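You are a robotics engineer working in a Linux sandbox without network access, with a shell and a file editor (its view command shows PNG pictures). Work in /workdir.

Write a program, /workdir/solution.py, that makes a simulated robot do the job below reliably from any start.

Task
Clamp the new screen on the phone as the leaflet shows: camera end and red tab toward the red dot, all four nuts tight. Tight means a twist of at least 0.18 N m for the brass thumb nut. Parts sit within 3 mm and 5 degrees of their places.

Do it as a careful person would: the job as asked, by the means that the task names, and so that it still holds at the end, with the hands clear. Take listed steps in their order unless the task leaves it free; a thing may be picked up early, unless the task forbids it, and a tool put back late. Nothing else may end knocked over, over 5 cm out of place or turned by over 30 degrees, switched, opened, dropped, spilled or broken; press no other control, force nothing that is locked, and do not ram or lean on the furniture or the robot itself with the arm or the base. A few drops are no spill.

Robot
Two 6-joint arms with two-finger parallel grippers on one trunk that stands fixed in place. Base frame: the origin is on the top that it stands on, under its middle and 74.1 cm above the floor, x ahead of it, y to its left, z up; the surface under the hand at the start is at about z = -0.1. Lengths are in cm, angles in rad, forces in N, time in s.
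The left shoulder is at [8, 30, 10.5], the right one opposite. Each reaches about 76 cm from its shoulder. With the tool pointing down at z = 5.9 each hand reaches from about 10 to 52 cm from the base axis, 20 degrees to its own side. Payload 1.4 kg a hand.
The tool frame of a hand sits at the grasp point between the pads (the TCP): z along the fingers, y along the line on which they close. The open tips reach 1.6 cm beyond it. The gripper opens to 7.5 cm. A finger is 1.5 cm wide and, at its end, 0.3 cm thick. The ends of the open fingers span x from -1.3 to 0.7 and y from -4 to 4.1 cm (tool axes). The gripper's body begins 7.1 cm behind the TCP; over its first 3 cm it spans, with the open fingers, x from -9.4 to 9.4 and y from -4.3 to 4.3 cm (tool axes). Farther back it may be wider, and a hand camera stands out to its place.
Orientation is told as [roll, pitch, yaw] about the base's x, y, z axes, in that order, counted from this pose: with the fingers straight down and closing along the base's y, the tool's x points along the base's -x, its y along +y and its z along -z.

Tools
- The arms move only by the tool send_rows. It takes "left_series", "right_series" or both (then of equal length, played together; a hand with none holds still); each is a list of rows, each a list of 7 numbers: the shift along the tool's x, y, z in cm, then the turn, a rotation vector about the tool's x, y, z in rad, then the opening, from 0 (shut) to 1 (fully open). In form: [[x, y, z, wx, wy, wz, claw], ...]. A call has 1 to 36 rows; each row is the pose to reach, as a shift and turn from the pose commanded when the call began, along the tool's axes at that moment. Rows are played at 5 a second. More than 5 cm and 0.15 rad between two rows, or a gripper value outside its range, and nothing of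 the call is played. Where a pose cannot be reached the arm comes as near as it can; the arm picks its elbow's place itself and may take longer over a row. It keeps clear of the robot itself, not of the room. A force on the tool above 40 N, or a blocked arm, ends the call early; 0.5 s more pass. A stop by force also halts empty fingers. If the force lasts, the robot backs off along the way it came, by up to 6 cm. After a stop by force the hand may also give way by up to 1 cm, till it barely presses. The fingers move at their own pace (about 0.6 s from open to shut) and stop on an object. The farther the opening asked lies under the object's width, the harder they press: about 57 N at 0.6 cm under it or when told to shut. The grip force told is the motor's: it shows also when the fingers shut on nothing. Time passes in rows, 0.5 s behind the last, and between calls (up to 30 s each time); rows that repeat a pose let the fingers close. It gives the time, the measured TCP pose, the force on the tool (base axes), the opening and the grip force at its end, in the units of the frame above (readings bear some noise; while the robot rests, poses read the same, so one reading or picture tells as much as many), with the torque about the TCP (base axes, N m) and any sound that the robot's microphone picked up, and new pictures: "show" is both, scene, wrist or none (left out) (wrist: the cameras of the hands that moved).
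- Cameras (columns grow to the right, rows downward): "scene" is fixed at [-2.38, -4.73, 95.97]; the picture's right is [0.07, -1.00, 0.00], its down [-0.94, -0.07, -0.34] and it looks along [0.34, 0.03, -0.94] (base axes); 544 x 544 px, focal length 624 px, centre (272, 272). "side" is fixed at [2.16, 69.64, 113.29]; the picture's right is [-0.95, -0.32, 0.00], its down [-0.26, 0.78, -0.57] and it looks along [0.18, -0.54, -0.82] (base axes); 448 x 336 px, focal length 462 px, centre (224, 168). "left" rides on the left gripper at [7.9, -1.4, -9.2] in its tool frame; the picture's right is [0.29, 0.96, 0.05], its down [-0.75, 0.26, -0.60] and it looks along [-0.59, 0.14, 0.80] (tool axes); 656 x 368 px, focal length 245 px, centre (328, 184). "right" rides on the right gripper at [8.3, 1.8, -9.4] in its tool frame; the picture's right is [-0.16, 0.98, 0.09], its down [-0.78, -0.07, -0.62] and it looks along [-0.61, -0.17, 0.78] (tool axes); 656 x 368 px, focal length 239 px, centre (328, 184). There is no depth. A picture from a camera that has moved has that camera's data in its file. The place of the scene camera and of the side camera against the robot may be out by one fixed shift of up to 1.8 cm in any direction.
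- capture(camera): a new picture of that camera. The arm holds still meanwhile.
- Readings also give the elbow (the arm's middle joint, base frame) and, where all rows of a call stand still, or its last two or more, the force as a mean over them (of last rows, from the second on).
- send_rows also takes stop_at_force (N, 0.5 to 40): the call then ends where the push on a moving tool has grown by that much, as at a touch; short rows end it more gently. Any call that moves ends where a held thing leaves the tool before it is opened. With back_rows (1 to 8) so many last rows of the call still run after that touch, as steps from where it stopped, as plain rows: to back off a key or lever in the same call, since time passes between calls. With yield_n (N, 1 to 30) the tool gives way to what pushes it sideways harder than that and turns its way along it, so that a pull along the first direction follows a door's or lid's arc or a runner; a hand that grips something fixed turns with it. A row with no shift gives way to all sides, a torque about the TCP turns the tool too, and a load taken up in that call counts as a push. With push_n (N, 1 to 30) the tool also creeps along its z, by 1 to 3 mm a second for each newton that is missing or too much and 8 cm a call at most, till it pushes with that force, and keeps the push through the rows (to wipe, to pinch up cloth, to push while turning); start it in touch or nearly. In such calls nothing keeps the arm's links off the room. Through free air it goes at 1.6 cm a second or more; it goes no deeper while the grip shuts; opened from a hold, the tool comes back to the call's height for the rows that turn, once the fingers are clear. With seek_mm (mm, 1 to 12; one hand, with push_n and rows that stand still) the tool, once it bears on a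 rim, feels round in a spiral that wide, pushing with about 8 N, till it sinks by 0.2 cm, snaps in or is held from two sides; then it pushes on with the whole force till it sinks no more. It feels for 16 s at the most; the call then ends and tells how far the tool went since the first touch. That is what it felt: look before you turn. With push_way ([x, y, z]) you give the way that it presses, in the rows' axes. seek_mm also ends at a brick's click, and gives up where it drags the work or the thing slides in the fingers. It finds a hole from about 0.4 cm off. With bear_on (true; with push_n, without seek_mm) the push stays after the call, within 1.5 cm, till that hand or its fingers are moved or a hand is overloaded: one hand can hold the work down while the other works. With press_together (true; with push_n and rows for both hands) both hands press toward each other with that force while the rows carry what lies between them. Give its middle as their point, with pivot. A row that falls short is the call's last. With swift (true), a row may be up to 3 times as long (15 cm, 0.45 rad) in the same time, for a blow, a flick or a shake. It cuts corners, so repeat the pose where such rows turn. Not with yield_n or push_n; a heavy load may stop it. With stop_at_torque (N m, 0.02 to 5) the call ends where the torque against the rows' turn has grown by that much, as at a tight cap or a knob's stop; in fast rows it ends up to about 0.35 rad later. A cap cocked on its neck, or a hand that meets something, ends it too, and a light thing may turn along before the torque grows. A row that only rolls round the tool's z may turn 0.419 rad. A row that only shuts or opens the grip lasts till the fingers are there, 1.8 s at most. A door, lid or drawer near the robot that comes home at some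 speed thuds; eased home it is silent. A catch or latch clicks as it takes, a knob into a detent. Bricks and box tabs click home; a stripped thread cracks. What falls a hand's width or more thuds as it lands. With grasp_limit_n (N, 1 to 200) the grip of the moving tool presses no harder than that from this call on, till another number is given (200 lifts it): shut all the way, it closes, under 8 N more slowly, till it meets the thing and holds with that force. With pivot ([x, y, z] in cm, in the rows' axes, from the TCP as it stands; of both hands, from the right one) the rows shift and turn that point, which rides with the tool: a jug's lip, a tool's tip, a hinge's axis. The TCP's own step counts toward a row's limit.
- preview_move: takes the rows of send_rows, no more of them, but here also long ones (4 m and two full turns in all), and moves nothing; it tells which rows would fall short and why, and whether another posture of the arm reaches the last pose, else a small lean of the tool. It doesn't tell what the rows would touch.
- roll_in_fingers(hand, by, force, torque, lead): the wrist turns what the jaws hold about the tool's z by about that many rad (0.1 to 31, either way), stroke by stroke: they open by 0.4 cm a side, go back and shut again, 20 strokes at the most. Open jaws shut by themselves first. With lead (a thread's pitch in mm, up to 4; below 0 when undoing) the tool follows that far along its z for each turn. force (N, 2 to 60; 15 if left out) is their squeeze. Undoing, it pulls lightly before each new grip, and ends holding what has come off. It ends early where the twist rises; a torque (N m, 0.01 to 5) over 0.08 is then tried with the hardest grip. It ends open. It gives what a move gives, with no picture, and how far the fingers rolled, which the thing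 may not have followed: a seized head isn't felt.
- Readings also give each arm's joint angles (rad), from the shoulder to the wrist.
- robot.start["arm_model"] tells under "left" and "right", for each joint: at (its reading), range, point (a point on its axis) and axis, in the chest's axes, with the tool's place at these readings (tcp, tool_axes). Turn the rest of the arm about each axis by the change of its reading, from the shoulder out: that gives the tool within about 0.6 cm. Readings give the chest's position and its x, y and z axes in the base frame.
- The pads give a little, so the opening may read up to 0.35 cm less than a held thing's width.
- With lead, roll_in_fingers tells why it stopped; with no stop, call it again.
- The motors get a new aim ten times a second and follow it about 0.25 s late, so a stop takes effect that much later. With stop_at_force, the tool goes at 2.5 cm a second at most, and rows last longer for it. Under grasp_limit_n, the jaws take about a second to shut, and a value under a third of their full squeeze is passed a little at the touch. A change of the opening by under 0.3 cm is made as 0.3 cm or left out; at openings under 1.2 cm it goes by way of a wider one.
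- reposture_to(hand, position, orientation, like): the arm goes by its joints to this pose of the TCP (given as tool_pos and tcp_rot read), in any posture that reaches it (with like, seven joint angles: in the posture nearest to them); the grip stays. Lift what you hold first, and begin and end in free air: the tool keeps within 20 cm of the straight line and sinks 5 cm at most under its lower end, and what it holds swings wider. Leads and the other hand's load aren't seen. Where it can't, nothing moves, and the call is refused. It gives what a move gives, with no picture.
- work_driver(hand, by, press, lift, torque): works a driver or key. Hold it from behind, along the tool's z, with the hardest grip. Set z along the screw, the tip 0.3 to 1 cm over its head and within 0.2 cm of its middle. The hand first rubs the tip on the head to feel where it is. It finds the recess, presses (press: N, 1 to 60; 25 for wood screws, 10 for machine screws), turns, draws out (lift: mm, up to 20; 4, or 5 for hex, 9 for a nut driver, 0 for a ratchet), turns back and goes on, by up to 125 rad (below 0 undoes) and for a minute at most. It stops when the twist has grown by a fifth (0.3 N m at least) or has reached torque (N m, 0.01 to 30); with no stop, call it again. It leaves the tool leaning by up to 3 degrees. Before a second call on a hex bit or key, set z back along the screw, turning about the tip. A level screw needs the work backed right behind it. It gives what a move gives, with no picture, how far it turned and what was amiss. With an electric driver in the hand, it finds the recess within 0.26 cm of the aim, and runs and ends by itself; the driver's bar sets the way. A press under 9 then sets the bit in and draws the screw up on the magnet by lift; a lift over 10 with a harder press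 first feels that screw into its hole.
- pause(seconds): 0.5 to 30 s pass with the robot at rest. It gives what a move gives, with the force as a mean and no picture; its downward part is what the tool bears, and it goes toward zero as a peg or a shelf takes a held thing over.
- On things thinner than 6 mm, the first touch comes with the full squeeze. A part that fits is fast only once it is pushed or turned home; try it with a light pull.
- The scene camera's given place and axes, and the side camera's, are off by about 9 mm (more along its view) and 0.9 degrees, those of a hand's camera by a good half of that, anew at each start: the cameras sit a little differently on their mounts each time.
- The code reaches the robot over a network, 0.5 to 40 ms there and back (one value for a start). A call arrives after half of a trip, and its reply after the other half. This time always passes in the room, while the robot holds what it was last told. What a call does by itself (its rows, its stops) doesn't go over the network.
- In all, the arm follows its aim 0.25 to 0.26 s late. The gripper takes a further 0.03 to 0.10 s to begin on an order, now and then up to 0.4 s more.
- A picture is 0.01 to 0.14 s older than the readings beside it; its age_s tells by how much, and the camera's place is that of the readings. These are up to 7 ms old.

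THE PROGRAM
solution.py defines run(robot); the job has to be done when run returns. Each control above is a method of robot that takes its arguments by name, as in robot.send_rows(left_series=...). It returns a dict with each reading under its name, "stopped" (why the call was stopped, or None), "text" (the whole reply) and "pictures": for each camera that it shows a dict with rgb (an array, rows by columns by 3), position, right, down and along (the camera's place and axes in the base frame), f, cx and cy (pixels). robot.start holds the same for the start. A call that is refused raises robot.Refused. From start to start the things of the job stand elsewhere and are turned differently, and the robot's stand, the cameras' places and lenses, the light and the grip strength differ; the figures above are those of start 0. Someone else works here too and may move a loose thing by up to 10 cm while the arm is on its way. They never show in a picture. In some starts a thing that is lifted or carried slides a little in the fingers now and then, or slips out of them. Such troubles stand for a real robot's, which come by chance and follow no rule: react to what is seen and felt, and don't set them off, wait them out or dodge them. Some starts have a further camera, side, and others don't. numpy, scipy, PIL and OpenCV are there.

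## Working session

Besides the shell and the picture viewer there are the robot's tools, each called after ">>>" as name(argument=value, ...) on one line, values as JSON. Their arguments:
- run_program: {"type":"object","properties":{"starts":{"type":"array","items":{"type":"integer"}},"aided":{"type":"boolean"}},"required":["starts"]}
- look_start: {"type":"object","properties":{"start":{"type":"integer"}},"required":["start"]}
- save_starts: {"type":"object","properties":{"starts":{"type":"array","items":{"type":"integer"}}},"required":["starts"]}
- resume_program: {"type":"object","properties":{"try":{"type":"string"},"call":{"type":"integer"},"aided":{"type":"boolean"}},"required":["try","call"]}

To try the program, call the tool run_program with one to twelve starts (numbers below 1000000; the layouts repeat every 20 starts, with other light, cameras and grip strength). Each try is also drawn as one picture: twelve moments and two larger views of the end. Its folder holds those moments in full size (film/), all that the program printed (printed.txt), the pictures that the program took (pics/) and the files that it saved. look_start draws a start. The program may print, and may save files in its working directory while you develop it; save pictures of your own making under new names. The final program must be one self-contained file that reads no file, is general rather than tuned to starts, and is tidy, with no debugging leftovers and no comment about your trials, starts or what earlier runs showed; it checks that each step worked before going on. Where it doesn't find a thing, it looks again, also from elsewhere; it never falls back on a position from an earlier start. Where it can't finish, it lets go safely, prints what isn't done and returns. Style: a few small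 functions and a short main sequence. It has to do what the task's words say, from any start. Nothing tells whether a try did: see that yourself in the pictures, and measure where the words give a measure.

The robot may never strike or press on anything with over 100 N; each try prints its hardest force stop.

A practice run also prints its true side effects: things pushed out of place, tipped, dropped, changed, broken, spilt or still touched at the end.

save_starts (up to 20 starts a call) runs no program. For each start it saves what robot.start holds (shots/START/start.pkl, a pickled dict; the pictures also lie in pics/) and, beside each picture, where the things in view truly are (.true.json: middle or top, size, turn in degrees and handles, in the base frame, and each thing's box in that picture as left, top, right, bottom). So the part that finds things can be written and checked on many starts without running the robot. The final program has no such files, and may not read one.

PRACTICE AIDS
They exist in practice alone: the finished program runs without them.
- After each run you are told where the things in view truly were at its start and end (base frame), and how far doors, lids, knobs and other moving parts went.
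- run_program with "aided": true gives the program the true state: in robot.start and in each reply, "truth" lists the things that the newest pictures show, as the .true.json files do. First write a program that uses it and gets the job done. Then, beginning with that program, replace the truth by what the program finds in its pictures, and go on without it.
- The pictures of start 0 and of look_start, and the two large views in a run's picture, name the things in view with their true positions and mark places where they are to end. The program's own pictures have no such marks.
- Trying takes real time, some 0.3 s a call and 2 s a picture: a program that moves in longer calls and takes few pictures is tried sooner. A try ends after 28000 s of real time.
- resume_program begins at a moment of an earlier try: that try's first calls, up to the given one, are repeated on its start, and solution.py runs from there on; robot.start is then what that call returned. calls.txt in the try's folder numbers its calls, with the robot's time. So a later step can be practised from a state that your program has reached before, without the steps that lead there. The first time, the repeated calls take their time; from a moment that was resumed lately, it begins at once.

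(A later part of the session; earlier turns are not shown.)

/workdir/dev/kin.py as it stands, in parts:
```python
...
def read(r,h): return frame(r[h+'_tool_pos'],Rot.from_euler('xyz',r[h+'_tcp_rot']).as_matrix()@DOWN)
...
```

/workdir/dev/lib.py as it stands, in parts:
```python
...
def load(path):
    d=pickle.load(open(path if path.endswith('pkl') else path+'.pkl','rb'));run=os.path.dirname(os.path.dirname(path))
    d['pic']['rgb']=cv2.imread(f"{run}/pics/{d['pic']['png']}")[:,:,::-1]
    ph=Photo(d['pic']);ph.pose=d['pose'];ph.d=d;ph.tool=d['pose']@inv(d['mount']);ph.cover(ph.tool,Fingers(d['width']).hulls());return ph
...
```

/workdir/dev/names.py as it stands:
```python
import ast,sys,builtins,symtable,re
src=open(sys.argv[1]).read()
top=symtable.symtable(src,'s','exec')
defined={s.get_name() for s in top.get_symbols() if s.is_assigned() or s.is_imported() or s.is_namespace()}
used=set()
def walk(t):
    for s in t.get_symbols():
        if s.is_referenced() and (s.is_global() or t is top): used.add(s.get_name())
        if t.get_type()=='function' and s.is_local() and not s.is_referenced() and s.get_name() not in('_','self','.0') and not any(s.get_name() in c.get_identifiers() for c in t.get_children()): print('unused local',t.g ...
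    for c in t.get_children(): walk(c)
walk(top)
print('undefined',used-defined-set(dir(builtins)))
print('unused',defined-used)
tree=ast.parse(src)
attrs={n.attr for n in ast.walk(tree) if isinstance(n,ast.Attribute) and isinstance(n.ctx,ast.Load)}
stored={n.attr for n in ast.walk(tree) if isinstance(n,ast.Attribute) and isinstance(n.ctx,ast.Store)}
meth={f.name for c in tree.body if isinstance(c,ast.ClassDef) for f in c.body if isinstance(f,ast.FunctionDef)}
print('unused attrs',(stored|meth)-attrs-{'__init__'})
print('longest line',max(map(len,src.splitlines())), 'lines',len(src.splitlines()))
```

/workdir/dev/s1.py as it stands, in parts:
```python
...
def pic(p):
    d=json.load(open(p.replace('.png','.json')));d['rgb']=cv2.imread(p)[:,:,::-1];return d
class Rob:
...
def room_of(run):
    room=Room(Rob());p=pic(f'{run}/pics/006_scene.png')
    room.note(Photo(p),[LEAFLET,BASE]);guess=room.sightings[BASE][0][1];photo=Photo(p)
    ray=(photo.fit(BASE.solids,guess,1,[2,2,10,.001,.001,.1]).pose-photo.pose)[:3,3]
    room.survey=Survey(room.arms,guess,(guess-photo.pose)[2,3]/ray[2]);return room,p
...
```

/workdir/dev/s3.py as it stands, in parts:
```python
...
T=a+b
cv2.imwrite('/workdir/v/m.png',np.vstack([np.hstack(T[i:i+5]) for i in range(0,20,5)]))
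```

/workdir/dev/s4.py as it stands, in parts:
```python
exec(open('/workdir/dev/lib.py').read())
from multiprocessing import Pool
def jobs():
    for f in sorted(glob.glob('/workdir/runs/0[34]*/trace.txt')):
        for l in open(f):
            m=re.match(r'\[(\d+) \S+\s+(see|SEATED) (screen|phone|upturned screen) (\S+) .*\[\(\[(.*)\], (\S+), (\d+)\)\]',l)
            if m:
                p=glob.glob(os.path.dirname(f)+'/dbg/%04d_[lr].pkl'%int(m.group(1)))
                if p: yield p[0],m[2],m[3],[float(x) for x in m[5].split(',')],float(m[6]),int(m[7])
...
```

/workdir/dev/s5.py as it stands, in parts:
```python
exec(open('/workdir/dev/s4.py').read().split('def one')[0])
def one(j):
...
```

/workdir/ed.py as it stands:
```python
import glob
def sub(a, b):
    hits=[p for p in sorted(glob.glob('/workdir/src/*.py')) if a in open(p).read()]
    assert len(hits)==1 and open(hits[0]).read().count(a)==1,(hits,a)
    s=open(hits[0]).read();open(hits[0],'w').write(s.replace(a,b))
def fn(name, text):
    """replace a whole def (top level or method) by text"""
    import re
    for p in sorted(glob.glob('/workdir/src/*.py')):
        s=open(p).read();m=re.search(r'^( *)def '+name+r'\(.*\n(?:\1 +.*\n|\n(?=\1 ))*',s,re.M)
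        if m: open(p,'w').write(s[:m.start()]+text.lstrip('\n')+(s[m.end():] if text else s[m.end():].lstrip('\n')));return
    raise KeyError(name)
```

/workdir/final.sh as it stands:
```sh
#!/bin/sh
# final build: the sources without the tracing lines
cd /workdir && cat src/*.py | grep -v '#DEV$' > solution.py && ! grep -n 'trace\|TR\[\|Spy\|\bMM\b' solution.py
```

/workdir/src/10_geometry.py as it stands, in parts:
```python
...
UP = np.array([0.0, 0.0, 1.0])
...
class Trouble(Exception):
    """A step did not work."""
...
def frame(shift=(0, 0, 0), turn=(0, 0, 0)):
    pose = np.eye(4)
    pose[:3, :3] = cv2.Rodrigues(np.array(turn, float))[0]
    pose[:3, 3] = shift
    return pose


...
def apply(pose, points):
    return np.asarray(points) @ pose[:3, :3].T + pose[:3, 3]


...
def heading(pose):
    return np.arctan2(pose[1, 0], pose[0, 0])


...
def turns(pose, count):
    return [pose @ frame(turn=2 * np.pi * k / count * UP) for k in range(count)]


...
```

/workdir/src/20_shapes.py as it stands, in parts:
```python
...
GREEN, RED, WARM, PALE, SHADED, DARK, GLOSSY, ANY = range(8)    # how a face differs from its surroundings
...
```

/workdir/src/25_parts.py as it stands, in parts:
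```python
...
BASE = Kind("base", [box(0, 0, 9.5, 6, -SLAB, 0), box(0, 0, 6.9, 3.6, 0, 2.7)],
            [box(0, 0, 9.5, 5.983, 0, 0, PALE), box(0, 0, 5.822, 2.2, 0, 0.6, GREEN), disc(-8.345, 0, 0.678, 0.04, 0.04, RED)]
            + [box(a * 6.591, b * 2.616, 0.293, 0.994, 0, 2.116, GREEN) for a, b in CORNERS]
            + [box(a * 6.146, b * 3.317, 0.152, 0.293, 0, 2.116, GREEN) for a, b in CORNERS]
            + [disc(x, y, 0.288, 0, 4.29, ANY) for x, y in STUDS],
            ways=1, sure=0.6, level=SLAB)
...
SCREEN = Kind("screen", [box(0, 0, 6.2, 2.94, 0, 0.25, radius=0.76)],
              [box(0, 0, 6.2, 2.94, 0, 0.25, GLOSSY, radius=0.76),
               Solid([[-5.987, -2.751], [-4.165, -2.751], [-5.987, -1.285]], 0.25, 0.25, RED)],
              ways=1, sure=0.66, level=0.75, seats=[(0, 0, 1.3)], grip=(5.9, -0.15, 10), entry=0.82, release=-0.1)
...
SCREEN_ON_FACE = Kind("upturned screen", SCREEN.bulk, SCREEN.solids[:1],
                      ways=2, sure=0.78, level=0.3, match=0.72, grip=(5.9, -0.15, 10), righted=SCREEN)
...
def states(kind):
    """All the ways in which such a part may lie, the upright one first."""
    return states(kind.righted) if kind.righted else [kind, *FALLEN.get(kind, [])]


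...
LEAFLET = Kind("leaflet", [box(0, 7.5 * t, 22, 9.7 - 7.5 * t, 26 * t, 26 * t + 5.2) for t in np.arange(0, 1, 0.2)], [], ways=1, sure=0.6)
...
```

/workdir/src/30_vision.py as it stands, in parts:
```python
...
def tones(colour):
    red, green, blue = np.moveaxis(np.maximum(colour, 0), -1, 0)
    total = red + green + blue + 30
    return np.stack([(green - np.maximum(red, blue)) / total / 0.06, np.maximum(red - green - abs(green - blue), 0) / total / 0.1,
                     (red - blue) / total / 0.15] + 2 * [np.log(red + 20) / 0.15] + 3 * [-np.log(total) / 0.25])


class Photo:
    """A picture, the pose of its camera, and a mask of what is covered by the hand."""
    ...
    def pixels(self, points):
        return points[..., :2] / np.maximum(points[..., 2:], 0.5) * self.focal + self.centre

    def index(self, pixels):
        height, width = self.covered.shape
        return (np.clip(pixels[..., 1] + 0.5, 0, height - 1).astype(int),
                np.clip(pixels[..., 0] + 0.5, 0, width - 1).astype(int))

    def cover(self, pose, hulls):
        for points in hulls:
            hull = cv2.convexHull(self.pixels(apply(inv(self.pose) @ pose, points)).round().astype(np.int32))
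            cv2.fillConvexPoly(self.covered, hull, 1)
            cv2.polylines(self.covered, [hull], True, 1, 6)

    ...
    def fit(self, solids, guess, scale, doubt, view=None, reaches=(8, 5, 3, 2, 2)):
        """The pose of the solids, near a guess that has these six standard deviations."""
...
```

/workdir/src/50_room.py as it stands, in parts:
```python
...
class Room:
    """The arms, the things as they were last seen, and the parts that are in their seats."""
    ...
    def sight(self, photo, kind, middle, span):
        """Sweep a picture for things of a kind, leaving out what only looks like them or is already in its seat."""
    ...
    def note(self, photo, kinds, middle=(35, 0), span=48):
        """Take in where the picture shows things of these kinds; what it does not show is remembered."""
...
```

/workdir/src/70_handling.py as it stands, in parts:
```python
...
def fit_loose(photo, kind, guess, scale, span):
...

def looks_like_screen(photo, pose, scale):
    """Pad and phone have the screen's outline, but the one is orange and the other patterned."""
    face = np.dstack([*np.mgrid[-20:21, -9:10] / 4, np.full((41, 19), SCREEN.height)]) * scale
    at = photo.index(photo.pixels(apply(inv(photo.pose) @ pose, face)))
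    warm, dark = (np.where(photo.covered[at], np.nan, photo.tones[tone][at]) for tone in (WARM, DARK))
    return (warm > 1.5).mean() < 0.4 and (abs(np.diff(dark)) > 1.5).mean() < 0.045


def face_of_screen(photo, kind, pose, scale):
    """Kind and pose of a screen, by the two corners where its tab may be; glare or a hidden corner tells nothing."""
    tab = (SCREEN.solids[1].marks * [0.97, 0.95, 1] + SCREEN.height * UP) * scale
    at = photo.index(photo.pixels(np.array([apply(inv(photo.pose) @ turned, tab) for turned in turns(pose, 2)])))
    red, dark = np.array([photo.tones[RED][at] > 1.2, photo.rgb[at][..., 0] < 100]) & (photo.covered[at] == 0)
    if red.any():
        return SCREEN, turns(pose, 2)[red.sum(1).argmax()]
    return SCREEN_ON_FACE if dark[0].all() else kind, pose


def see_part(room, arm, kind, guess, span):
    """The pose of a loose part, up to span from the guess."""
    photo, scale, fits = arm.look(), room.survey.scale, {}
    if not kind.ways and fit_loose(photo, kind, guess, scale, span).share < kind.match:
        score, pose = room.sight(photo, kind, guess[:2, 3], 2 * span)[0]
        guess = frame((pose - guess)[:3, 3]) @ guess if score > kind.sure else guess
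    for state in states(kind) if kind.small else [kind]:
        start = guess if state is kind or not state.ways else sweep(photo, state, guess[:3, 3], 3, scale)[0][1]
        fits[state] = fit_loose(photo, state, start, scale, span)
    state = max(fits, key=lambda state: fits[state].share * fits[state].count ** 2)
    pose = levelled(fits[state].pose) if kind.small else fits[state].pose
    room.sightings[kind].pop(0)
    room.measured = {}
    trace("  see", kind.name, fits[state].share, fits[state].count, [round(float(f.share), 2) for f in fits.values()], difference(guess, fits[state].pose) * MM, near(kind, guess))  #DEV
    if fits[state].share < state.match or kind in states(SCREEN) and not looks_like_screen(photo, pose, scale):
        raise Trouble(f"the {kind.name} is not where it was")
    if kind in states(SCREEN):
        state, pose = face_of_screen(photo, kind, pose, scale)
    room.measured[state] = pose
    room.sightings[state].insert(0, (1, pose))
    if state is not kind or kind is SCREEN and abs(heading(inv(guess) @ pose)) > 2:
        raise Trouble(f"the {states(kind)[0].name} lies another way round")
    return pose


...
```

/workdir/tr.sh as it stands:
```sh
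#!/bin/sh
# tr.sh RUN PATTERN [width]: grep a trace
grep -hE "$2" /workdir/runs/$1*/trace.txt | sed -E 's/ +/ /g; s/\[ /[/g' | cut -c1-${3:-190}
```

>>> run_program(starts=[120,121,122,123,124,126], aided=true)

```text
start 120: the program ran to its end; ended at 336 s after 331 calls; force stops 0; side effects: none; picture: runs/048_start120/film.png
truly, at the start (base frame, cm): press base middle [24.8, 5.1, 2.5], turned -131.0 degrees; screenless phone middle [24.7, 23.9, 1.7], turned -179.0 degrees; red-tabbed screen middle [22.8, 32.3, 1.5], turned -166.0 degrees; orange press pad middle [42.3, 21.8, 0.3], turned -59.0 degrees; press plate middle [43.1, 4.3, 1.3], turned -94.0 degrees; white stop sleeve middle [19.5, -18.3, 1.1], turned 99.0 degrees; white stop sleeve middle [36.3, -24.1, 1.1], turned 125.0 degrees; white stop sleeve middle [27.9, -14.1, 1.1], turned -25.0 degrees; white stop sleeve middle [49.7, -13.3, 1.1], turned 177.0 degrees; brass thumb nut middle [36.5, -11.2, 0.5], turned 141.0 degrees; brass thumb nut middle [44.7, -13.9, 0.5], turned 37.0 degrees; brass thumb nut middle [61.8, -15.3, 0.5], turned 41.0 degrees; brass thumb nut middle [44.7, -9.6, 0.5], turned 28.0 degrees; screen press leaflet middle [60.7, 11.3, 12.9], turned -77.0 degrees; lamp lens middle [35.3, 64.7, 0.4], turned -79.0 degrees
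truly, at the end (base frame, cm): press base middle [24.8, 5.1, 2.5], turned -131.0 degrees; screenless phone middle [24.8, 5.1, 2.0], turned -131.0 degrees; red-tabbed screen middle [24.8, 5.1, 2.5], turned -131.0 degrees; orange press pad middle [24.7, 5.2, 3.1], turned -131.0 degrees; press plate middle [43.1, 4.3, 1.3], turned -94.0 degrees; white stop sleeve middle [19.5, -18.3, 1.1], turned 99.0 degrees; white stop sleeve middle [36.3, -24.1, 1.1], turned 125.0 degrees; white stop sleeve middle [27.9, -14.1, 1.1], turned -25.0 degrees; white stop sleeve middle [49.7, -13.3, 1.1], turned 177.0 degrees; brass thumb nut middle [36.5, -11.2, 0.5], turned 141.0 degrees; brass thumb nut middle [44.7, -13.9, 0.5], turned 37.0 degrees; brass thumb nut middle [61.8, -15.3, 0.5], turned 41.0 degrees; brass thumb nut middle [44.7, -9.6, 0.5], turned 28.0 degrees
Trying again, as the screen does not go in.
The screen is clamped; the nuts are tight at N m.

start 121: the program ran to its end; ended at 395 s after 483 calls; force stops 0; side effects: none; picture: runs/048_start121/film.png
truly, at the start (base frame, cm): press base middle [31.4, 12.2, 2.4], turned -77.0 degrees; screenless phone middle [27.2, 28.8, 1.3], turned -167.0 degrees; red-tabbed screen middle [22.9, 37.0, 1.1], turned 167.0 degrees; orange press pad middle [43.4, 33.6, -0.1], turned -95.0 degrees; press plate middle [45.6, 16.2, 1.1], turned 103.0 degrees; white stop sleeve middle [24.4, -7.0, 0.8], turned -97.0 degrees; white stop sleeve middle [14.6, -1.1, 0.8], turned -116.0 degrees; white stop sleeve middle [30.9, -11.8, 0.8], turned -110.0 degrees; white stop sleeve middle [21.2, 0.8, 0.8], turned -34.0 degrees; brass thumb nut middle [13.3, -22.8, 0.1], turned -146.0 degrees; brass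 thumb nut middle [15.3, 8.8, 0.1], turned -155.0 degrees; brass thumb nut middle [26.6, -19.6, 0.1], turned -22.0 degrees; brass thumb nut middle [41.3, -6.4, 0.1], turned -29.0 degrees; screen press leaflet middle [62.7, 17.6, 12.1], turned -79.0 degrees; green button middle [28.9, 49.4, -0.1], turned -113.0 degrees; charge gauge middle [23.1, 53.3, 0.8], turned -79.0 degrees
truly, at the end (base frame, cm): press base middle [31.4, 12.2, 2.4], turned -77.0 degrees; screenless phone middle [31.4, 12.2, 1.9], turned -77.0 degrees; red-tabbed screen middle [31.3, 12.2, 2.3], turned -77.0 degrees; orange press pad middle [31.3, 12.2, 3.0], turned -78.0 degrees; press plate middle [45.6, 16.2, 1.1], turned 103.0 degrees; white stop sleeve middle [24.4, -7.0, 0.8], turned -97.0 degrees; white stop sleeve middle [14.6, -1.1, 0.8], turned -116.0 degrees; white stop sleeve middle [30.9, -11.8, 0.8], turned -110.0 degrees; white stop sleeve middle [21.2, 0.8, 0.8], turned -34.0 degrees; brass thumb nut middle [13.3, -22.8, 0.1], turned -146.0 degrees; brass thumb nut middle [15.3, 8.8, 0.1], turned -155.0 degrees; brass thumb nut middle [26.6, -19.6, 0.1], turned -22.0 degrees; brass thumb nut middle [41.3, -6.4, 0.1], turned -29.0 degrees; charge gauge middle [23.1, 53.3, 0.8], turned -79.0 degrees; corner guard middle [17.5, 55.9, 0.4], turned -36.0 degrees; red fuse middle [22.1, 58.5, 0.8], turned -79.0 degrees
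Trying again, as the screen does not go in.
The screen is clamped; the nuts are tight at N m.

start 122: the program ran to its end; ended at 460 s after 591 calls; force stops 0; side effects: none; picture: runs/048_start122/film.png
truly, at the start (base frame, cm): press base middle [22.5, 12.9, 2.3], turned 6.0 degrees; screenless phone middle [33.2, 26.7, 1.0], turned 163.0 degrees; red-tabbed screen middle [32.8, 39.0, 0.8], turned -178.0 degrees; orange press pad middle [46.8, 29.2, -0.3], turned -94.0 degrees; press plate middle [43.4, 7.3, 0.9], turned -92.0 degrees; white stop sleeve middle [30.8, -0.5, 0.6], turned 125.0 degrees; white stop sleeve middle [26.7, -15.9, 0.6], turned -115.0 degrees; white stop sleeve middle [39.1, -21.2, 0.6], turned -179.0 degrees; white stop sleeve middle [22.3, -3.2, 0.6], turned -42.0 degrees; brass thumb nut middle [15.8, -20.6, -0.1], turned 10.0 degrees; brass thumb nut middle [38.2, -9.8, -0.1], turned 55.0 degrees; brass thumb nut middle [45.8, -8.6, -0.1], turned 93.0 degrees; brass thumb nut middle [52.0, -15.0, -0.1], turned 40.0 degrees; corner guard middle [30.7, 51.7, 0.2], turned -89.0 degrees; charge gauge middle [36.3, 54.1, 0.5], turned -95.0 degrees; torch block middle [40.4, 55.8, -0.1], turned -162.0 degrees
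truly, at the end (base frame, cm): press base middle [22.5, 12.9, 2.3], turned 6.0 degrees; screenless phone middle [22.6, 12.9, 1.7], turned 6.0 degrees; red-tabbed screen middle [22.6, 12.9, 2.2], turned 6.0 degrees; orange press pad middle [22.4, 13.0, 2.9], turned -174.0 degrees; press plate middle [43.4, 7.3, 0.9], turned -92.0 degrees; white stop sleeve middle [30.8, -0.5, 0.6], turned 125.0 degrees; white stop sleeve middle [26.7, -15.9, 0.6], turned -115.0 degrees; white stop sleeve middle [39.1, -21.2, 0.6], turned -179.0 degrees; white stop sleeve middle [22.3, -3.2, 0.6], turned -42.0 degrees; brass thumb nut middle [15.8, -20.6, -0.1], turned 10.0 degrees; brass thumb nut middle [38.2, -9.8, -0.1], turned 55.0 degrees; brass thumb nut middle [45.8, -8.6, -0.1], turned 93.0 degrees; brass thumb nut middle [52.0, -15.0, -0.1], turned 40.0 degrees; corner guard middle [30.7, 51.7, 0.2], turned -89.0 degrees; corner guard middle [29.1, 58.2, 0.2], turned -130.0 degrees; charge gauge middle [36.3, 54.1, 0.5], turned -95.0 degrees
Trying again, as the screen is not where it was.
Trying again, as the screen is not where it was.
Trying again, as the screen is not where it was.
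Trying again, as the screen does not go in.
The screen is clamped; the nuts are tight at N m.

start 123: the program ran to its end; ended at 375 s after 268 calls; force stops 0; side effects: none; picture: runs/048_start123/film.png
truly, at the start (base frame, cm): press base middle [26.0, 5.3, 2.8], turned 3.0 degrees; screenless phone middle [31.1, 18.4, 1.6], turned 167.0 degrees; red-tabbed screen middle [31.8, 27.7, 1.4], turned 178.0 degrees; orange press pad middle [41.6, 29.5, 0.3], turned -89.0 degrees; press plate middle [44.8, 3.3, 1.4], turned -88.0 degrees; white stop sleeve middle [44.4, -7.7, 1.1], turned 171.0 degrees; white stop sleeve middle [42.9, 14.9, 1.1], turned 130.0 degrees; white stop sleeve middle [25.5, -16.9, 1.1], turned -153.0 degrees; white stop sleeve middle [39.0, -23.2, 1.1], turned -105.0 degrees; brass thumb nut middle [12.0, -17.7, 0.4], turned 29.0 degrees; brass thumb nut middle [20.2, 16.1, 0.4], turned 121.0 degrees; brass thumb nut middle [32.7, -7.5, 0.4], turned 79.0 degrees; brass thumb nut middle [26.5, -6.4, 0.4], turned -107.0 degrees; green button middle [37.0, 45.4, 0.2], turned -40.0 degrees; torch block middle [44.3, 45.2, 0.5], turned 149.0 degrees; charge gauge middle [32.1, 45.9, 1.1], turned -91.0 degrees
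truly, at the end (base frame, cm): press base middle [26.0, 5.3, 2.8], turned 3.0 degrees; screenless phone middle [26.0, 5.2, 2.3], turned 3.0 degrees; red-tabbed screen middle [26.0, 5.3, 2.8], turned 3.0 degrees; orange press pad middle [25.9, 5.2, 3.4], turned 3.0 degrees; press plate middle [44.8, 3.3, 1.4], turned -88.0 degrees; white stop sleeve middle [44.4, -7.7, 1.1], turned 171.0 degrees; white stop sleeve middle [42.9, 14.9, 1.1], turned 130.0 degrees; white stop sleeve middle [25.5, -16.9, 1.1], turned -153.0 degrees; white stop sleeve middle [39.0, -23.2, 1.1], turned -105.0 degrees; brass thumb nut middle [12.0, -17.7, 0.4], turned 29.0 degrees; brass thumb nut middle [20.2, 16.1, 0.4], turned 121.0 degrees; brass thumb nut middle [32.7, -7.5, 0.4], turned 79.0 degrees; brass thumb nut middle [26.5, -6.4, 0.4], turned -107.0 degrees; corner guard middle [26.7, 49.2, 0.7], turned -60.0 degrees; corner guard middle [21.4, 56.2, 0.7], turned -77.0 degrees; corner guard middle [27.4, 43.6, 0.7], turned -47.0 degrees
Trying again, as the screen does not go in.
Trying again, as the right arm was stopped (stopped in row 13 (right hand): the held thing left the tool; the commanded pose is now the measured one).
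The screen is clamped; the nuts are tight at N m.

start 124: the program ran to its end; ended at 310 s after 220 calls; force stops 0; side effects: none; picture: runs/048_start124/film.png
truly, at the start (base frame, cm): press base middle [18.8, 11.7, 1.9], turned 155.0 degrees; screenless phone middle [26.7, 25.3, 1.0], turned 172.0 degrees; red-tabbed screen middle [27.3, 34.0, 0.8], turned 164.0 degrees; orange press pad middle [36.6, 28.0, -0.3], turned -92.0 degrees; press plate middle [40.6, 6.9, 0.7], turned -93.0 degrees; white stop sleeve middle [32.8, -0.5, 0.4], turned -89.0 degrees; white stop sleeve middle [15.4, -8.2, 0.4], turned 61.0 degrees; white stop sleeve middle [28.5, -9.2, 0.4], turned -157.0 degrees; white stop sleeve middle [22.3, -10.5, 0.4], turned 89.0 degrees; brass thumb nut middle [30.2, -16.6, -0.2], turned -91.0 degrees; brass thumb nut middle [38.5, -5.9, -0.2], turned 18.0 degrees; brass thumb nut middle [27.2, -4.9, -0.2], turned 44.0 degrees; brass thumb nut middle [33.8, -11.7, -0.2], turned 31.0 degrees; green button middle [35.7, 45.5, -0.3], turned -91.0 degrees; torch block middle [36.4, 50.6, 0.0], turned 144.0 degrees; screen press leaflet middle [57.4, 6.8, 12.4], turned -93.0 degrees
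truly, at the end (base frame, cm): press base middle [18.8, 11.7, 1.9], turned 155.0 degrees; screenless phone middle [18.8, 11.7, 1.4], turned 155.0 degrees; red-tabbed screen middle [18.8, 11.7, 1.8], turned 155.0 degrees; orange press pad middle [18.7, 11.7, 2.4], turned -26.0 degrees; press plate middle [40.6, 6.9, 0.7], turned -93.0 degrees; white stop sleeve middle [32.8, -0.5, 0.4], turned -89.0 degrees; white stop sleeve middle [15.4, -8.2, 0.4], turned 61.0 degrees; white stop sleeve middle [28.5, -9.2, 0.4], turned -157.0 degrees; white stop sleeve middle [22.3, -10.5, 0.4], turned 89.0 degrees; brass thumb nut middle [30.2, -16.6, -0.2], turned -91.0 degrees; brass thumb nut middle [38.5, -5.9, -0.2], turned 18.0 degrees; brass thumb nut middle [27.2, -4.9, -0.2], turned 44.0 degrees; brass thumb nut middle [33.8, -11.7, -0.2], turned 31.0 degrees; corner guard middle [24.1, 47.4, 0.2], turned -92.0 degrees; corner guard middle [16.5, 57.0, 0.2], turned -75.0 degrees; charging board middle [28.5, 62.1, 1.0], turned -93.0 degrees
Trying again, as the screen does not go in.
Trying again, as the left arm was stopped (stopped in row 20 (left hand): the held thing left the tool; the commanded pose is now the measured one).
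Trying again, as the screen lies another way round.
Trying again, as the left arm was stopped (stopped in row 6 (left hand): the held thing left the tool; the commanded pose is now the measured one).
The screen is clamped; the nuts are tight at N m.

start 126: the program ran to its end; ended at 439 s after 452 calls; force stops 0; side effects: none; picture: runs/048_start126/film.png
truly, at the start (base frame, cm): press base middle [28.2, 2.4, 2.4], turned -107.0 degrees; screenless phone middle [51.3, 25.6, -0.3], turned -101.0 degrees; red-tabbed screen middle [33.4, 30.3, 1.0], turned 171.0 degrees; orange press pad middle [32.2, 21.3, 1.4], turned 179.0 degrees; press plate middle [44.2, 2.1, 1.1], turned -103.0 degrees; white stop sleeve middle [10.3, -13.0, 0.7], turned 29.0 degrees; white stop sleeve middle [55.3, -25.1, 0.7], turned -69.0 degrees; white stop sleeve middle [23.9, -18.7, 0.7], turned -136.0 degrees; white stop sleeve middle [26.0, -11.7, 0.7], turned -13.0 degrees; brass thumb nut middle [21.1, -16.1, 0.1], turned 178.0 degrees; brass thumb nut middle [11.9, 8.1, 0.1], turned 130.0 degrees; brass thumb nut middle [15.2, -0.6, 0.1], turned 72.0 degrees; brass thumb nut middle [27.5, -23.1, 0.1], turned -47.0 degrees; green button middle [47.2, 39.6, -0.2], turned -80.0 degrees; charge gauge middle [39.3, 44.7, 0.7], turned -103.0 degrees; corner guard middle [29.1, 40.0, 0.4], turned -108.0 degrees
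truly, at the end (base frame, cm): press base middle [28.2, 2.4, 2.4], turned -107.0 degrees; screenless phone middle [28.2, 2.4, 1.9], turned -107.0 degrees; red-tabbed screen middle [28.2, 2.4, 2.4], turned -107.0 degrees; orange press pad middle [28.1, 2.5, 3.0], turned 73.0 degrees; press plate middle [44.2, 2.1, 1.1], turned -103.0 degrees; white stop sleeve middle [10.3, -13.0, 0.7], turned 29.0 degrees; white stop sleeve middle [55.3, -25.1, 0.7], turned -69.0 degrees; white stop sleeve middle [23.9, -18.7, 0.7], turned -136.0 degrees; white stop sleeve middle [26.0, -11.7, 0.7], turned -13.0 degrees; brass thumb nut middle [21.1, -16.1, 0.1], turned 178.0 degrees; brass thumb nut middle [11.9, 8.1, 0.1], turned 130.0 degrees; brass thumb nut middle [15.2, -0.6, 0.1], turned 72.0 degrees; brass thumb nut middle [27.5, -23.1, 0.1], turned -47.0 degrees; corner guard middle [29.1, 40.0, 0.4], turned -108.0 degrees; charge gauge middle [39.3, 44.7, 0.7], turned -103.0 degrees; red fuse middle [40.6, 50.1, 0.7], turned -103.0 degrees
Trying again, as the right arm was stopped (stopped in row 4 (right hand): the held thing left the tool; the commanded pose is now the measured one).
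Trying again, as the screen does not go in.
Trying again, as the left arm was stopped (stopped in row 1 (left hand): the held thing left the tool; the commanded pose is now the measured one).
Trying again, as the phone needs another grip.
The screen is clamped; the nuts are tight at N m.
```

```bash
cd /workdir && ./final.sh; ./tr.sh 048_start122 'TROUBLE|PLAN|see |SEATED|sweep screen|sweep upt|MISPL|=====' 230 | head -50
```

```text
[0 0s] ===== get_bearings
[20 39s] ===== bring phone
[21 39s] sweep screen [(0.91, [33.3, 39.1]), (0.59, [36.2, 36.1])]
[23 47s] sweep screen [(0.93, [33.0, 39.1]), (0.6, [35.9, 36.1])]
[24 47s] sweep screen [(0.93, [33.0, 39.1]), (0.61, [35.9, 36.1])]
[24 47s] PLAN phone 8.993 left 0 ([33.3, 26.7], 27, -0.1) ([16.0, -9.0], 40, 0.0) None
[26 54s] see phone 0.993 374 [0.99] [3.81 4.03 8.95 -9.44 -8.68 -53.16] [([33.2, 26.7, 1.0], 163.0, 0)]
[28 56s] see phone 0.993 374 [0.99] [-0.19 0.34 -0.09 -0.38 -0.3 -1.03] [([33.2, 26.7, 1.0], 163.0, 0)]
[41 74s] ===== bring phone
[42 74s] sweep screen [(0.93, [33.0, 39.1])]
[98 74s] PLAN phone 4.557 right 0.2 ([16.0, -9.0], 23, 0.7) ([22.3, 12.7], 46, -1.1) (0, 0, 0.6)
[101 87s] see phone 0.99 327 [0.99] [0.47 -0.47 -4.74 2.32 1.47 -2.47] [([16.5, -8.7, -0.5], 106.0, 0)]
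[103 89s] see phone 0.992 349 [0.99] [1.29 0.25 -0.17 0.99 0.62 -0.13] [([16.5, -8.7, -0.5], 106.0, 0)]
[127 115s] SEATED phone 0.91 292 [-1.07 -0.24 1.53] 0.004 [([22.5, 12.9, 1.7], 6.0, 0)]
[127 115s] PLAN phone 4.662 left 0.2 ([22.3, 12.7], 24, 0.9) ([22.3, 12.7], 24, 0.9) (0, 0, 0.6)
[130 125s] see phone 0.936 366 [0.94] [-2.21 -1.49 1.92 1.93 -2. -1.52] [([22.5, 12.9, 1.7], 6.0, 0)]
[132 127s] see phone 0.952 368 [0.95] [0.25 0.68 -0.13 1.52 1.69 3.15] [([22.5, 12.9, 1.7], 6.0, 0)]
[145 141s] MISPLACED [0. 0. 0. 0. 0. 0.12] [([22.8, 13.0, 2.5], 12.0, 7)] [([22.5, 12.9, 2.3], 6.0, 0)]
[145 141s] ===== bring screen
[146 141s] sweep screen [(0.88, [33.3, 39.1])]
[148 147s] PLAN screen 8.431 left 0 ([33.3, 39.1], 29, -0.2) ([16.0, -9.0], 40, -0.2) None
[150 151s] see screen 0.95 121 [0.95] [6.74 4.03 7.69 -14.16 -18.26 -66.26] [([32.8, 39.0, 0.8], -178.0, 0)]
[152 153s] see screen 0.947 137 [0.95] [-0.21 0.24 -0.19 -5.42 -0.19 -0.12] [([32.8, 39.0, 0.8], -178.0, 0)]
[164 172s] ===== bring screen
[165 172s] sweep screen []
[221 172s] PLAN screen 3.843 right 0.2 ([15.8, -8.6], 24, 0.5) ([22.3, 12.7], 46, -1.1) (0, 0, 1.3)
[224 184s] see screen 0.924 114 [0.92] [1.95 -1.25 -5.65 -0.04 6.79 -8.94] [([16.3, -8.4, -0.7], 96.0, 0)]
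[226 186s] see screen 0.966 114 [0.97] [1.26 1.5 0.14 0.32 -0.43 5.36] [([16.3, -8.4, -0.7], 96.0, 0)]
[226 186s] TROUBLE the screen is not where it was 
[227 191s] ===== bring screen
[228 191s] sweep screen [(0.96, [15.8, -8.5])]
[284 191s] PLAN screen 6.836 right 0.2 ([15.8, -8.5], 24, 0.5) ([22.3, 12.7], 46, -1.1) (0, 0, 1.3)
[286 197s] see screen 0.933 108 [0.93] [1.18 -0.31 -5.36 0.18 5.82 -3.84] [([16.3, -8.4, -0.7], 96.0, 0)]
[288 199s] see screen 0.966 114 [0.97] [0.34 0.48 -0.3 1.71 0.29 -0.22] [([16.3, -8.4, -0.7], 96.0, 0)]
[288 199s] TROUBLE the screen is not where it was 
[289 204s] ===== bring screen
[290 204s] sweep screen [(0.96, [15.8, -8.5])]
[347 204s] PLAN screen 11.319 right -0.2 ([15.8, -8.5], 24, 0.5) ([28.0, -24.0], 23, -0.2) None
[349 213s] see screen 0.867 103 [0.87] [-0.96 -0.04 -5.33 -1.28 14.37 2.99] [([16.3, -8.4, -0.7], 96.0, 0)]
[349 213s] TROUBLE the screen is not where it was 
[350 218s] ===== bring screen
[351 218s] sweep screen [(0.95, [15.8, -8.5])]
[408 218s] PLAN screen 11.369 left 0 ([15.8, -8.5], 40, -0.2) ([28.0, -9.0], 45, -2.0) None
[410 228s] see screen 0.964 138 [0.96] [-2.57 -2.22 -0.34 0.73 11.68 1.28] [([16.3, -8.4, -0.7], 96.0, 0)]
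[412 230s] see screen 0.963 138 [0.96] [0. 1.98 -0.32 -0.08 -0.52 -3.05] [([16.3, -8.4, -0.7], 96.0, 0)]
[425 248s] ===== bring screen
[426 248s] sweep screen []
[426 248s] PLAN screen 3.876 right 0.2 ([27.9, -8.8], 31, -0.7) ([22.3, 12.7], 46, -1.1) (0, 0, 1.3)
[430 262s] see screen 0.961 111 [0.96] [1.1 0.74 -7.51 -8.46 6.26 2.4 ] [([28.5, -8.3, -0.7], 6.0, 0)]
[432 264s] see screen 0.969 117 [0.97] [0.4 -0.76 -0.28 -1.76 -0.42 -4.1 ] [([28.5, -8.3, -0.7], 6.0, 0)]
```

```bash
cd /workdir && cat > dev/s7.py <<'E'
exec(open('/workdir/dev/lib.py').read())
ims=[]
for n in ('0224_r','0226_r','0349_r','0412_l'):
    ph=load(f'/workdir/runs/048_start122/dbg/{n}');sc=ph.d['state'][16]
    f=fit_loose(ph,SCREEN,frame([16,-8.5,-.7],np.radians(96)*UP),sc,2.5)
    face=np.dstack([*np.mgrid[-20:21,-9:10]/4,np.full((41,19),.25)])*sc
    at=ph.index(ph.pixels(apply(inv(ph.pose)@f.pose,face)))
    warm,dark=(np.where(ph.covered[at],np.nan,ph.tones[t][at]) for t in (WARM,DARK))
    print(n,(warm>1.5).mean(),np.nanmedian(warm),(abs(np.diff(dark))>1.5).mean(),np.median(ph.rgb[at].reshape(-1,3),0))
    ims.append(ph.d['pic']['rgb'][:,:,::-1])
cv2.imwrite('/workdir/v/m.png',np.vstack([np.hstack(ims[:2]),np.hstack(ims[2:])]))
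E
python3 dev/s7.py
```

```text
0224_r 0.0038510911424903724 -0.1401437 0.02981029810298103 [36.385 35.723 39.671]
0226_r 0.0025673940949935813 -0.124093734 0.051490514905149054 [34.874 34.04  37.201]
0349_r 0.0012836970474967907 -0.15728605 0.05420054200542006 [44.297 43.949 47.906]
0412_l 0.0025673940949935813 -0.29094383 0.0013550135501355014 [29.507 29.351 35.167]
```

View /workdir/v/m.png

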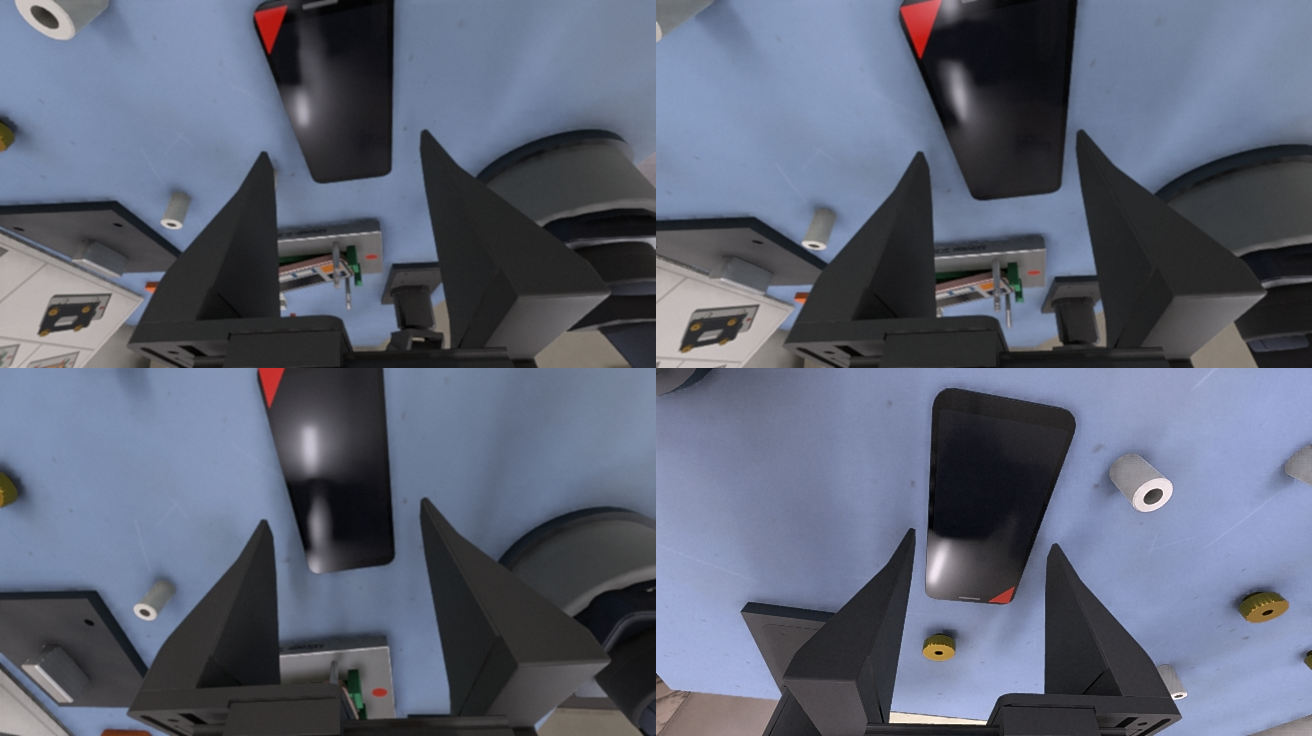

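```bash
cd /workdir && PYTHONPATH=. python3 - <<'E'
from ed import *
fn("looks_like_screen","")
fn("face_of_screen",'''
def face_of_screen(photo, kind, pose, scale):
    """Kind and pose of a screen, by the two corners where its tab may be; glare or a hidden corner tells nothing."""
    tab = (SCREEN.solids[1].marks * [0.97, 0.95, 1] + SCREEN.height * UP) * scale
    corners = photo.colours(np.array([apply(turned, tab) for turned in turns(pose, 2)]))
    face = tones(photo.colours(apply(pose, np.dstack([*np.mgrid[-20:21, -9:10], np.ones((41, 19))]) * scale / 4)))
    red = (tones(corners)[RED] > 1.4).sum(1)
    orange, patterned = (face[WARM] > 1.5).mean() > 0.4, (abs(np.diff(face[DARK])) > 1.5).mean() > 0.045
    if orange or patterned and not red.any():       # pad and phone have the same outline
        raise Trouble("what looked like the screen is something else")
    if red.any():
        return SCREEN, turns(pose, 2)[red.argmax()]
    return SCREEN_ON_FACE if (corners[0, :, 0] < 100).all() else kind, pose
''')
sub(""" or kind in states(SCREEN) and not looks_like_screen(photo, pose, scale):""",":")
sub("""    def cover(self, pose, hulls):""",'''    def colours(self, points):
        """The colours of points in the room; those that are covered have none."""
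        at = self.index(self.pixels(apply(inv(self.pose), points)))
        return np.where(self.covered[at][..., None], np.nan, self.rgb[at])

    def cover(self, pose, hulls):''')
E
cat > dev/s8.py <<'E'
exec(open('/workdir/dev/s4.py').read().split('def one')[0].replace('(screen|phone|','(screen|phone|pad|'))
from collections import Counter
import warnings;warnings.simplefilter('error',RuntimeWarning)
def one(j):
    p,what,name,c,yaw,t=j
    try: ph=load(p)
    except Exception as e: return None
    sc=ph.d['state'][16]
    f=fit_loose(ph,SCREEN,frame(c,np.radians(yaw)*UP),sc,2.5)
    try: k,P=face_of_screen(ph,SCREEN,f.pose,sc);v=k.name+(' turned' if abs(heading(inv(P)@f.pose))>2 else '')
    except Trouble: v='other'
    return p[14:],name+(' (on face)' if t>90 else ''),v if f.share>.42 else 'no fit'
cv2.setNumThreads(1)
with Pool(2) as P: R=[r for r in P.map(one,list(jobs())) if r]
C=Counter(r[1:] for r in R)
for k,n in sorted(C.items()): print(k,n,[r[0] for r in R if r[1:]==k] if n<8 else '')
E
time python3 dev/s8.py; sed -n '/^def fit_loose/,/^def see_load/p' src/70_handling.py | sed -n 12,34p
```

```text
('pad', 'no fit') 1 ['039_start81/dbg/0371_l.pkl']
('pad', 'other') 222 
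('phone', 'other') 346 
('phone', 'screen') 8 
('screen', 'screen') 607 
('screen (on face)', 'upturned screen') 5 ['042_start86/dbg/0213_r.pkl', '042_start86/dbg/0215_r.pkl', '042_start86/dbg/0233_r.pkl', '042_start86/dbg/0235_r.pkl', '042_start86/dbg/0410_r.pkl']
('upturned screen', 'no fit') 2 ['043_start93/dbg/0174_l.pkl', '043_start93/dbg/0176_l.pkl']
('upturned screen', 'screen') 3 ['044_start93/dbg/0293_l.pkl', '044_start93/dbg/0304_l.pkl', '048_start124/dbg/0129_l.pkl']
('upturned screen (on face)', 'upturned screen') 2 ['044_start86/dbg/0168_l.pkl', '044_start86/dbg/0170_l.pkl']
    return fit


def face_of_screen(photo, kind, pose, scale):
    """Kind and pose of a screen, by the two corners where its tab may be; glare or a hidden corner tells nothing."""
    tab = (SCREEN.solids[1].marks * [0.97, 0.95, 1] + SCREEN.height * UP) * scale
    corners = photo.colours(np.array([apply(turned, tab) for turned in turns(pose, 2)]))
    face = tones(photo.colours(apply(pose, np.dstack([*np.mgrid[-20:21, -9:10], np.ones((41, 19))]) * scale / 4)))
    red = (tones(corners)[RED] > 1.4).sum(1)
    orange, patterned = (face[WARM] > 1.5).mean() > 0.4, (abs(np.diff(face[DARK])) > 1.5).mean() > 0.045
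    if orange or patterned and not red.any():       # pad and phone have the same outline
        raise Trouble("what looked like the screen is something else")
    if red.any():
        return SCREEN, turns(pose, 2)[red.argmax()]
    return SCREEN_ON_FACE if (corners[0, :, 0] < 100).all() else kind, pose


def see_part(room, arm, kind, guess, span):
    """The pose of a loose part, up to span from the guess."""
    photo, scale, fits = arm.look(), room.survey.scale, {}
    if not kind.ways and fit_loose(photo, kind, guess, scale, span).share < kind.match:
        score, pose = room.sight(photo, kind, guess[:2, 3], 2 * span)[0]
        guess = frame((pose - guess)[:3, 3]) @ guess if score > kind.sure else guess
real	1m42.278s
user	3m13.786s
sys	0m7.056s
```

```bash
cd /workdir && python3 dev/s1.py s_new; ./final.sh && python3 dev/names.py solution.py | tail -4; wc -l solution.py; diff old/solution_045.py solution.py; cp solution.py old/solution_049.py; cp -r src old/src_049
```

```text
97 ['/workdir/runs/026_start4']
base low [(0.82, 0.26, '46'), (0.82, 0.3, '71'), (0.87, 0.24, '43'), (0.88, 0.26, '129'), (0.88, 0.27, '99'), (0.88, 0.28, '63'), (0.88, 0.36, '56'), (0.89, 0.29, '131')] 
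   false [(1.0, 0.41, '9'), (0.99, 0.4, '0'), (0.99, 0.38, '81'), (1.0, 0.38, '100'), (0.98, 0.36, '41'), (0.97, 0.36, '49')]
phone low [(0.54, 0.4, '96'), (0.76, 0.41, '125'), (0.84, 0.4, '45'), (0.84, 0.46, '67'), (0.87, 0.46, '111'), (0.88, 0.48, '41'), (0.89, 0.38, '79'), (0.89, 0.38, '95')] 
   false [(0.93, 0.6, '88'), (0.97, 0.52, '108'), (0.97, 0.5, '81'), (0.98, 0.5, '101'), (0.92, 0.5, '110'), (0.97, 0.49, '87')]
screen low [(0.71, 0.41, '63'), (0.71, 0.47, '67'), (0.71, 0.49, '125'), (0.73, 0.56, '86'), (0.76, 0.5, '66'), (0.78, 0.49, '114'), (0.79, 0.51, '107'), (0.79, 0.58, '49')] 
   false [(0.87, 0.65, '69'), (0.87, 0.63, '109'), (0.93, 0.62, '2'), (0.91, 0.62, '9'), (0.9, 0.62, '13'), (0.89, 0.6, '3')]
pad low [(0.96, 0.42, '43'), (0.96, 0.46, '3'), (0.97, 0.41, '63'), (0.97, 0.43, '123'), (0.97, 0.45, '83'), (0.99, 0.47, '103'), (1.0, 0.42, '128'), (1.0, 0.42, '76')] 
   false [(1.0, 0.75, '126'), (1.0, 0.63, '46'), (1.0, 0.62, '86'), (1.0, 0.59, '102'), (1.0, 0.56, '53'), (1.0, 0.56, '59')]
plate low [(0.66, 0.55, '86'), (0.82, 0.65, '45'), (0.83, 0.75, '121'), (0.84, 0.68, '9'), (0.85, 0.6, '46'), (0.85, 0.66, '129'), (0.85, 0.73, '109'), (0.86, 0.7, '61')] 
   false [(0.98, 0.81, '113'), (0.98, 0.79, '119'), (0.95, 0.78, '59'), (0.89, 0.77, '84'), (0.83, 0.75, '121'), (0.97, 0.74, '3')]
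undefined set()
unused {'run'}
unused attrs set()
longest line 138 lines 1547
1547 solution.py
294a295
> SCREEN_ON_FACE.signs[0][:, 6] = DARK    # with no tab to go by, it is sighted only where it looks dark
327c328
<     return np.stack([(green - np.maximum(red, blue)) / total / 0.06, (red - np.maximum(green, blue)) / total / 0.1,
---
>     return np.stack([(green - np.maximum(red, blue)) / total / 0.06, np.maximum(red - green - abs(green - blue), 0) / total / 0.1,
350a352,356
>     def colours(self, points):
>         """The colours of points in the room; those that are covered have none."""
>         at = self.index(self.pixels(apply(inv(self.pose), points)))
>         return np.where(self.covered[at][..., None], np.nan, self.rgb[at])
> 
453c459,460
<         return cv2.patchNaNs(np.clip(abs(inner - outer) if row[6] == ANY else inner - outer, -1, 1), 0.1)
---
>         excess = np.clip(inner - outer, -1, 1)
>         return cv2.patchNaNs(np.maximum(excess, {ANY: -1, GLOSSY: -0.8}.get(row[6], 1) * excess), 0.1)
777c784,785
<         self.unsure = None              # a move that may have left its part on a stud
---
>         self.unsure = None              # arm, kind and seat of a move that may have left its part there
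>         self.barred = None              # the arm that has just failed to put the screen in
852a861,862
>             elif other is BASE and kind is SCREEN:
>                 photo.cover(pose, [other.solids[2].vertices() * scale])
1136,1137c1146,1151
<     at = photo.index(photo.pixels(np.array([apply(inv(photo.pose) @ turned, tab) for turned in turns(pose, 2)])))
<     red, dark = np.array([photo.tones[RED][at] > 1.2, photo.rgb[at][..., 0] < 100]) & (photo.covered[at] == 0)
---
>     corners = photo.colours(np.array([apply(turned, tab) for turned in turns(pose, 2)]))
>     face = tones(photo.colours(apply(pose, np.dstack([*np.mgrid[-20:21, -9:10], np.ones((41, 19))]) * scale / 4)))
>     red = (tones(corners)[RED] > 1.4).sum(1)
>     orange, patterned = (face[WARM] > 1.5).mean() > 0.4, (abs(np.diff(face[DARK])) > 1.5).mean() > 0.045
>     if orange or patterned and not red.any():       # pad and phone have the same outline
>         raise Trouble("what looked like the screen is something else")
1139,1140c1153,1154
<         return SCREEN, turns(pose, 2)[red.sum(1).argmax()]
<     return SCREEN_ON_FACE if dark[0].all() else kind, pose
---
>         return SCREEN, turns(pose, 2)[red.argmax()]
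>     return SCREEN_ON_FACE if (corners[0, :, 0] < 100).all() else kind, pose
1345c1359
<     unsure, room.unsure = room.unsure, move if kind.small else None
---
>     unsure, room.unsure = room.unsure, (arm, kind, move.seat) if kind.small else None
1354c1368
<     room.unsure = unsure
---
>     room.unsure, room.barred = unsure, arm if kind is SCREEN else None
1370c1384
<     room.unsure = None if shows and fits else room.unsure
---
>     room.unsure = None if shows and fits or not kind.small else room.unsure
1374,1377c1388,1390
< def has_arrived(room, kind, move):
<     """After trouble at a stud, look from another side whether the part has got there all the same."""
<     arm, place = move.hold.arm, room.seat_pose(move.seat)
<     arm.claw = opening(room, NUT) / 7.5
---
> def has_arrived(room, arm, kind, seat):
>     """After trouble at a seat, look from another side whether the part is in it all the same."""
>     place, arm.claw = room.seat_pose(seat), opening(room, NUT if kind.small else kind) / 7.5
1379c1392
<     return is_seated(room, arm, kind, move.seat, raised(place, (2.7 if kind is SLEEVE else kind.release) * room.survey.scale))
---
>     return is_seated(room, arm, kind, seat, raised(place, (2.7 if kind is SLEEVE else kind.release) * room.survey.scale))
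1382,1386c1395,1409
< def bring(room, kind):
<     """Take a part one move toward its seat. Tell whether it has arrived."""
<     if room.unsure and has_arrived(room, kind, room.unsure):
<         return True
<     kind, pose = find(room, kind)
---
> def next_part(room):
>     """How the first missing part lies, and where. That is the phone again if it has left its seat and bars the screen."""
>     kind, pose = find(room, next(kind for kind in PARTS if room.open_seats(kind)))
>     if kind is SCREEN and room.barred and apart(pose, room.survey.base) > 9:
>         arm, room.barred = room.barred, None
>         if not has_arrived(room, arm, PHONE, PHONE.seats[0]):
>             return find(room, PHONE)
>     return kind, pose
> 
> 
> def bring(room, wanted):
>     """Take the next part one move toward its seat. Tell whether the wanted one has arrived."""
>     if room.unsure and has_arrived(room, *room.unsure):
>         return room.placed[-1][0] is wanted
>     kind, pose = next_part(room)
1398c1421
<         released = put_in(room, arm, move)
---
>         released, room.unsure = put_in(room, arm, move), (arm, kind, move.seat)
1409c1432
<     return bool(move.seat)
---
>     return bool(move.seat) and kind is wanted
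1454c1477
<         room.unsure = Move(Hold(arm, 0, 0, None), None, None, seat)
---
>         room.unsure = arm, NUT, seat
```

```bash
cd /workdir && cat > dev/s9.py <<'E'
exec(open('/workdir/dev/s1.py').read().split("def one(")[0])
run='/workdir/runs/026_start4'
room=Room(Rob());p=pic(f'{run}/pics/006_scene.png')
room.note(Photo(p),[LEAFLET]);print(room.sightings[LEAFLET]);f=room.sight(Photo(p),BASE,(35,0),48);print([(s,P[:2,3]) for s,P in f[:3]])
print(pickle.load(open('/workdir/dev/s_old.pkl','rb'))[run]['base'][:2])
L=[]
for r,o in pickle.load(open('/workdir/dev/s_old.pkl','rb')).items():
    ph=Photo(pic(f'{r}/pics/006_scene.png'));F=ph.fit(BASE.solids,o['base'][2],1,[2,2,10,.001,.001,.1]);c=ph.colours(apply(F.pose,[[-8.345,0,0],[-8.345,1.6,0]]));L.append((*tones(c)[RED].round(1),r[-9:],c.round()))
for l in sorted(L,key=lambda l:l[0]-l[1])[:6]: print(l)
cv2.imwrite('/workdir/v/m.png',cv2.resize(p['rgb'][:,:,::-1],None,fx=1.6,fy=1.6))
room_of(run)
E
python3 dev/s9.py
```

```text
[(np.float32(1.0), array([[-0.069,  0.998,  0.   , 57.5  ],
       [-0.998, -0.069,  0.   ,  5.25 ],
       [ 0.   ,  0.   ,  1.   , -0.45 ],
       [ 0.   ,  0.   ,  0.   ,  1.   ]]))]
[(np.float32(0.5952745), array([18.25, 11.  ])), (np.float32(0.23647888), array([41.5 , 34.75])), (np.float32(0.22963919), array([41.25, 23.  ]))]
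(0.9941654205322266, 0.2991883158683777)
(np.float32(2.0), np.float32(0.0), '9_start56', array([[208., 104.,  87.],
       [234., 251., 254.]], dtype=float32))
(np.float32(2.1), np.float32(0.0), '8_start63', array([[193., 100., 102.],
       [242., 244., 243.]], dtype=float32))
(np.float32(2.1), np.float32(0.0), '_start118', array([[161.,  82.,  79.],
       [208., 226., 235.]], dtype=float32))
(np.float32(2.2), np.float32(0.0), '9_start60', array([[147.,  65.,  49.],
       [172., 175., 169.]], dtype=float32))
(np.float32(2.2), np.float32(0.0), '8_start71', array([[162.,  72.,  85.],
       [184., 204., 207.]], dtype=float32))
(np.float32(2.4), np.float32(0.2), '_start102', array([[208.,  98.,  89.],
       [255., 242., 242.]], dtype=float32))Traceback (most recent call last):
  File "/workdir/dev/s9.py", line 11, in <module>
    room_of(run)
    ~~~~~~~^^^^^
  File "<string>", line 10, in room_of
IndexError: list index out of range
```

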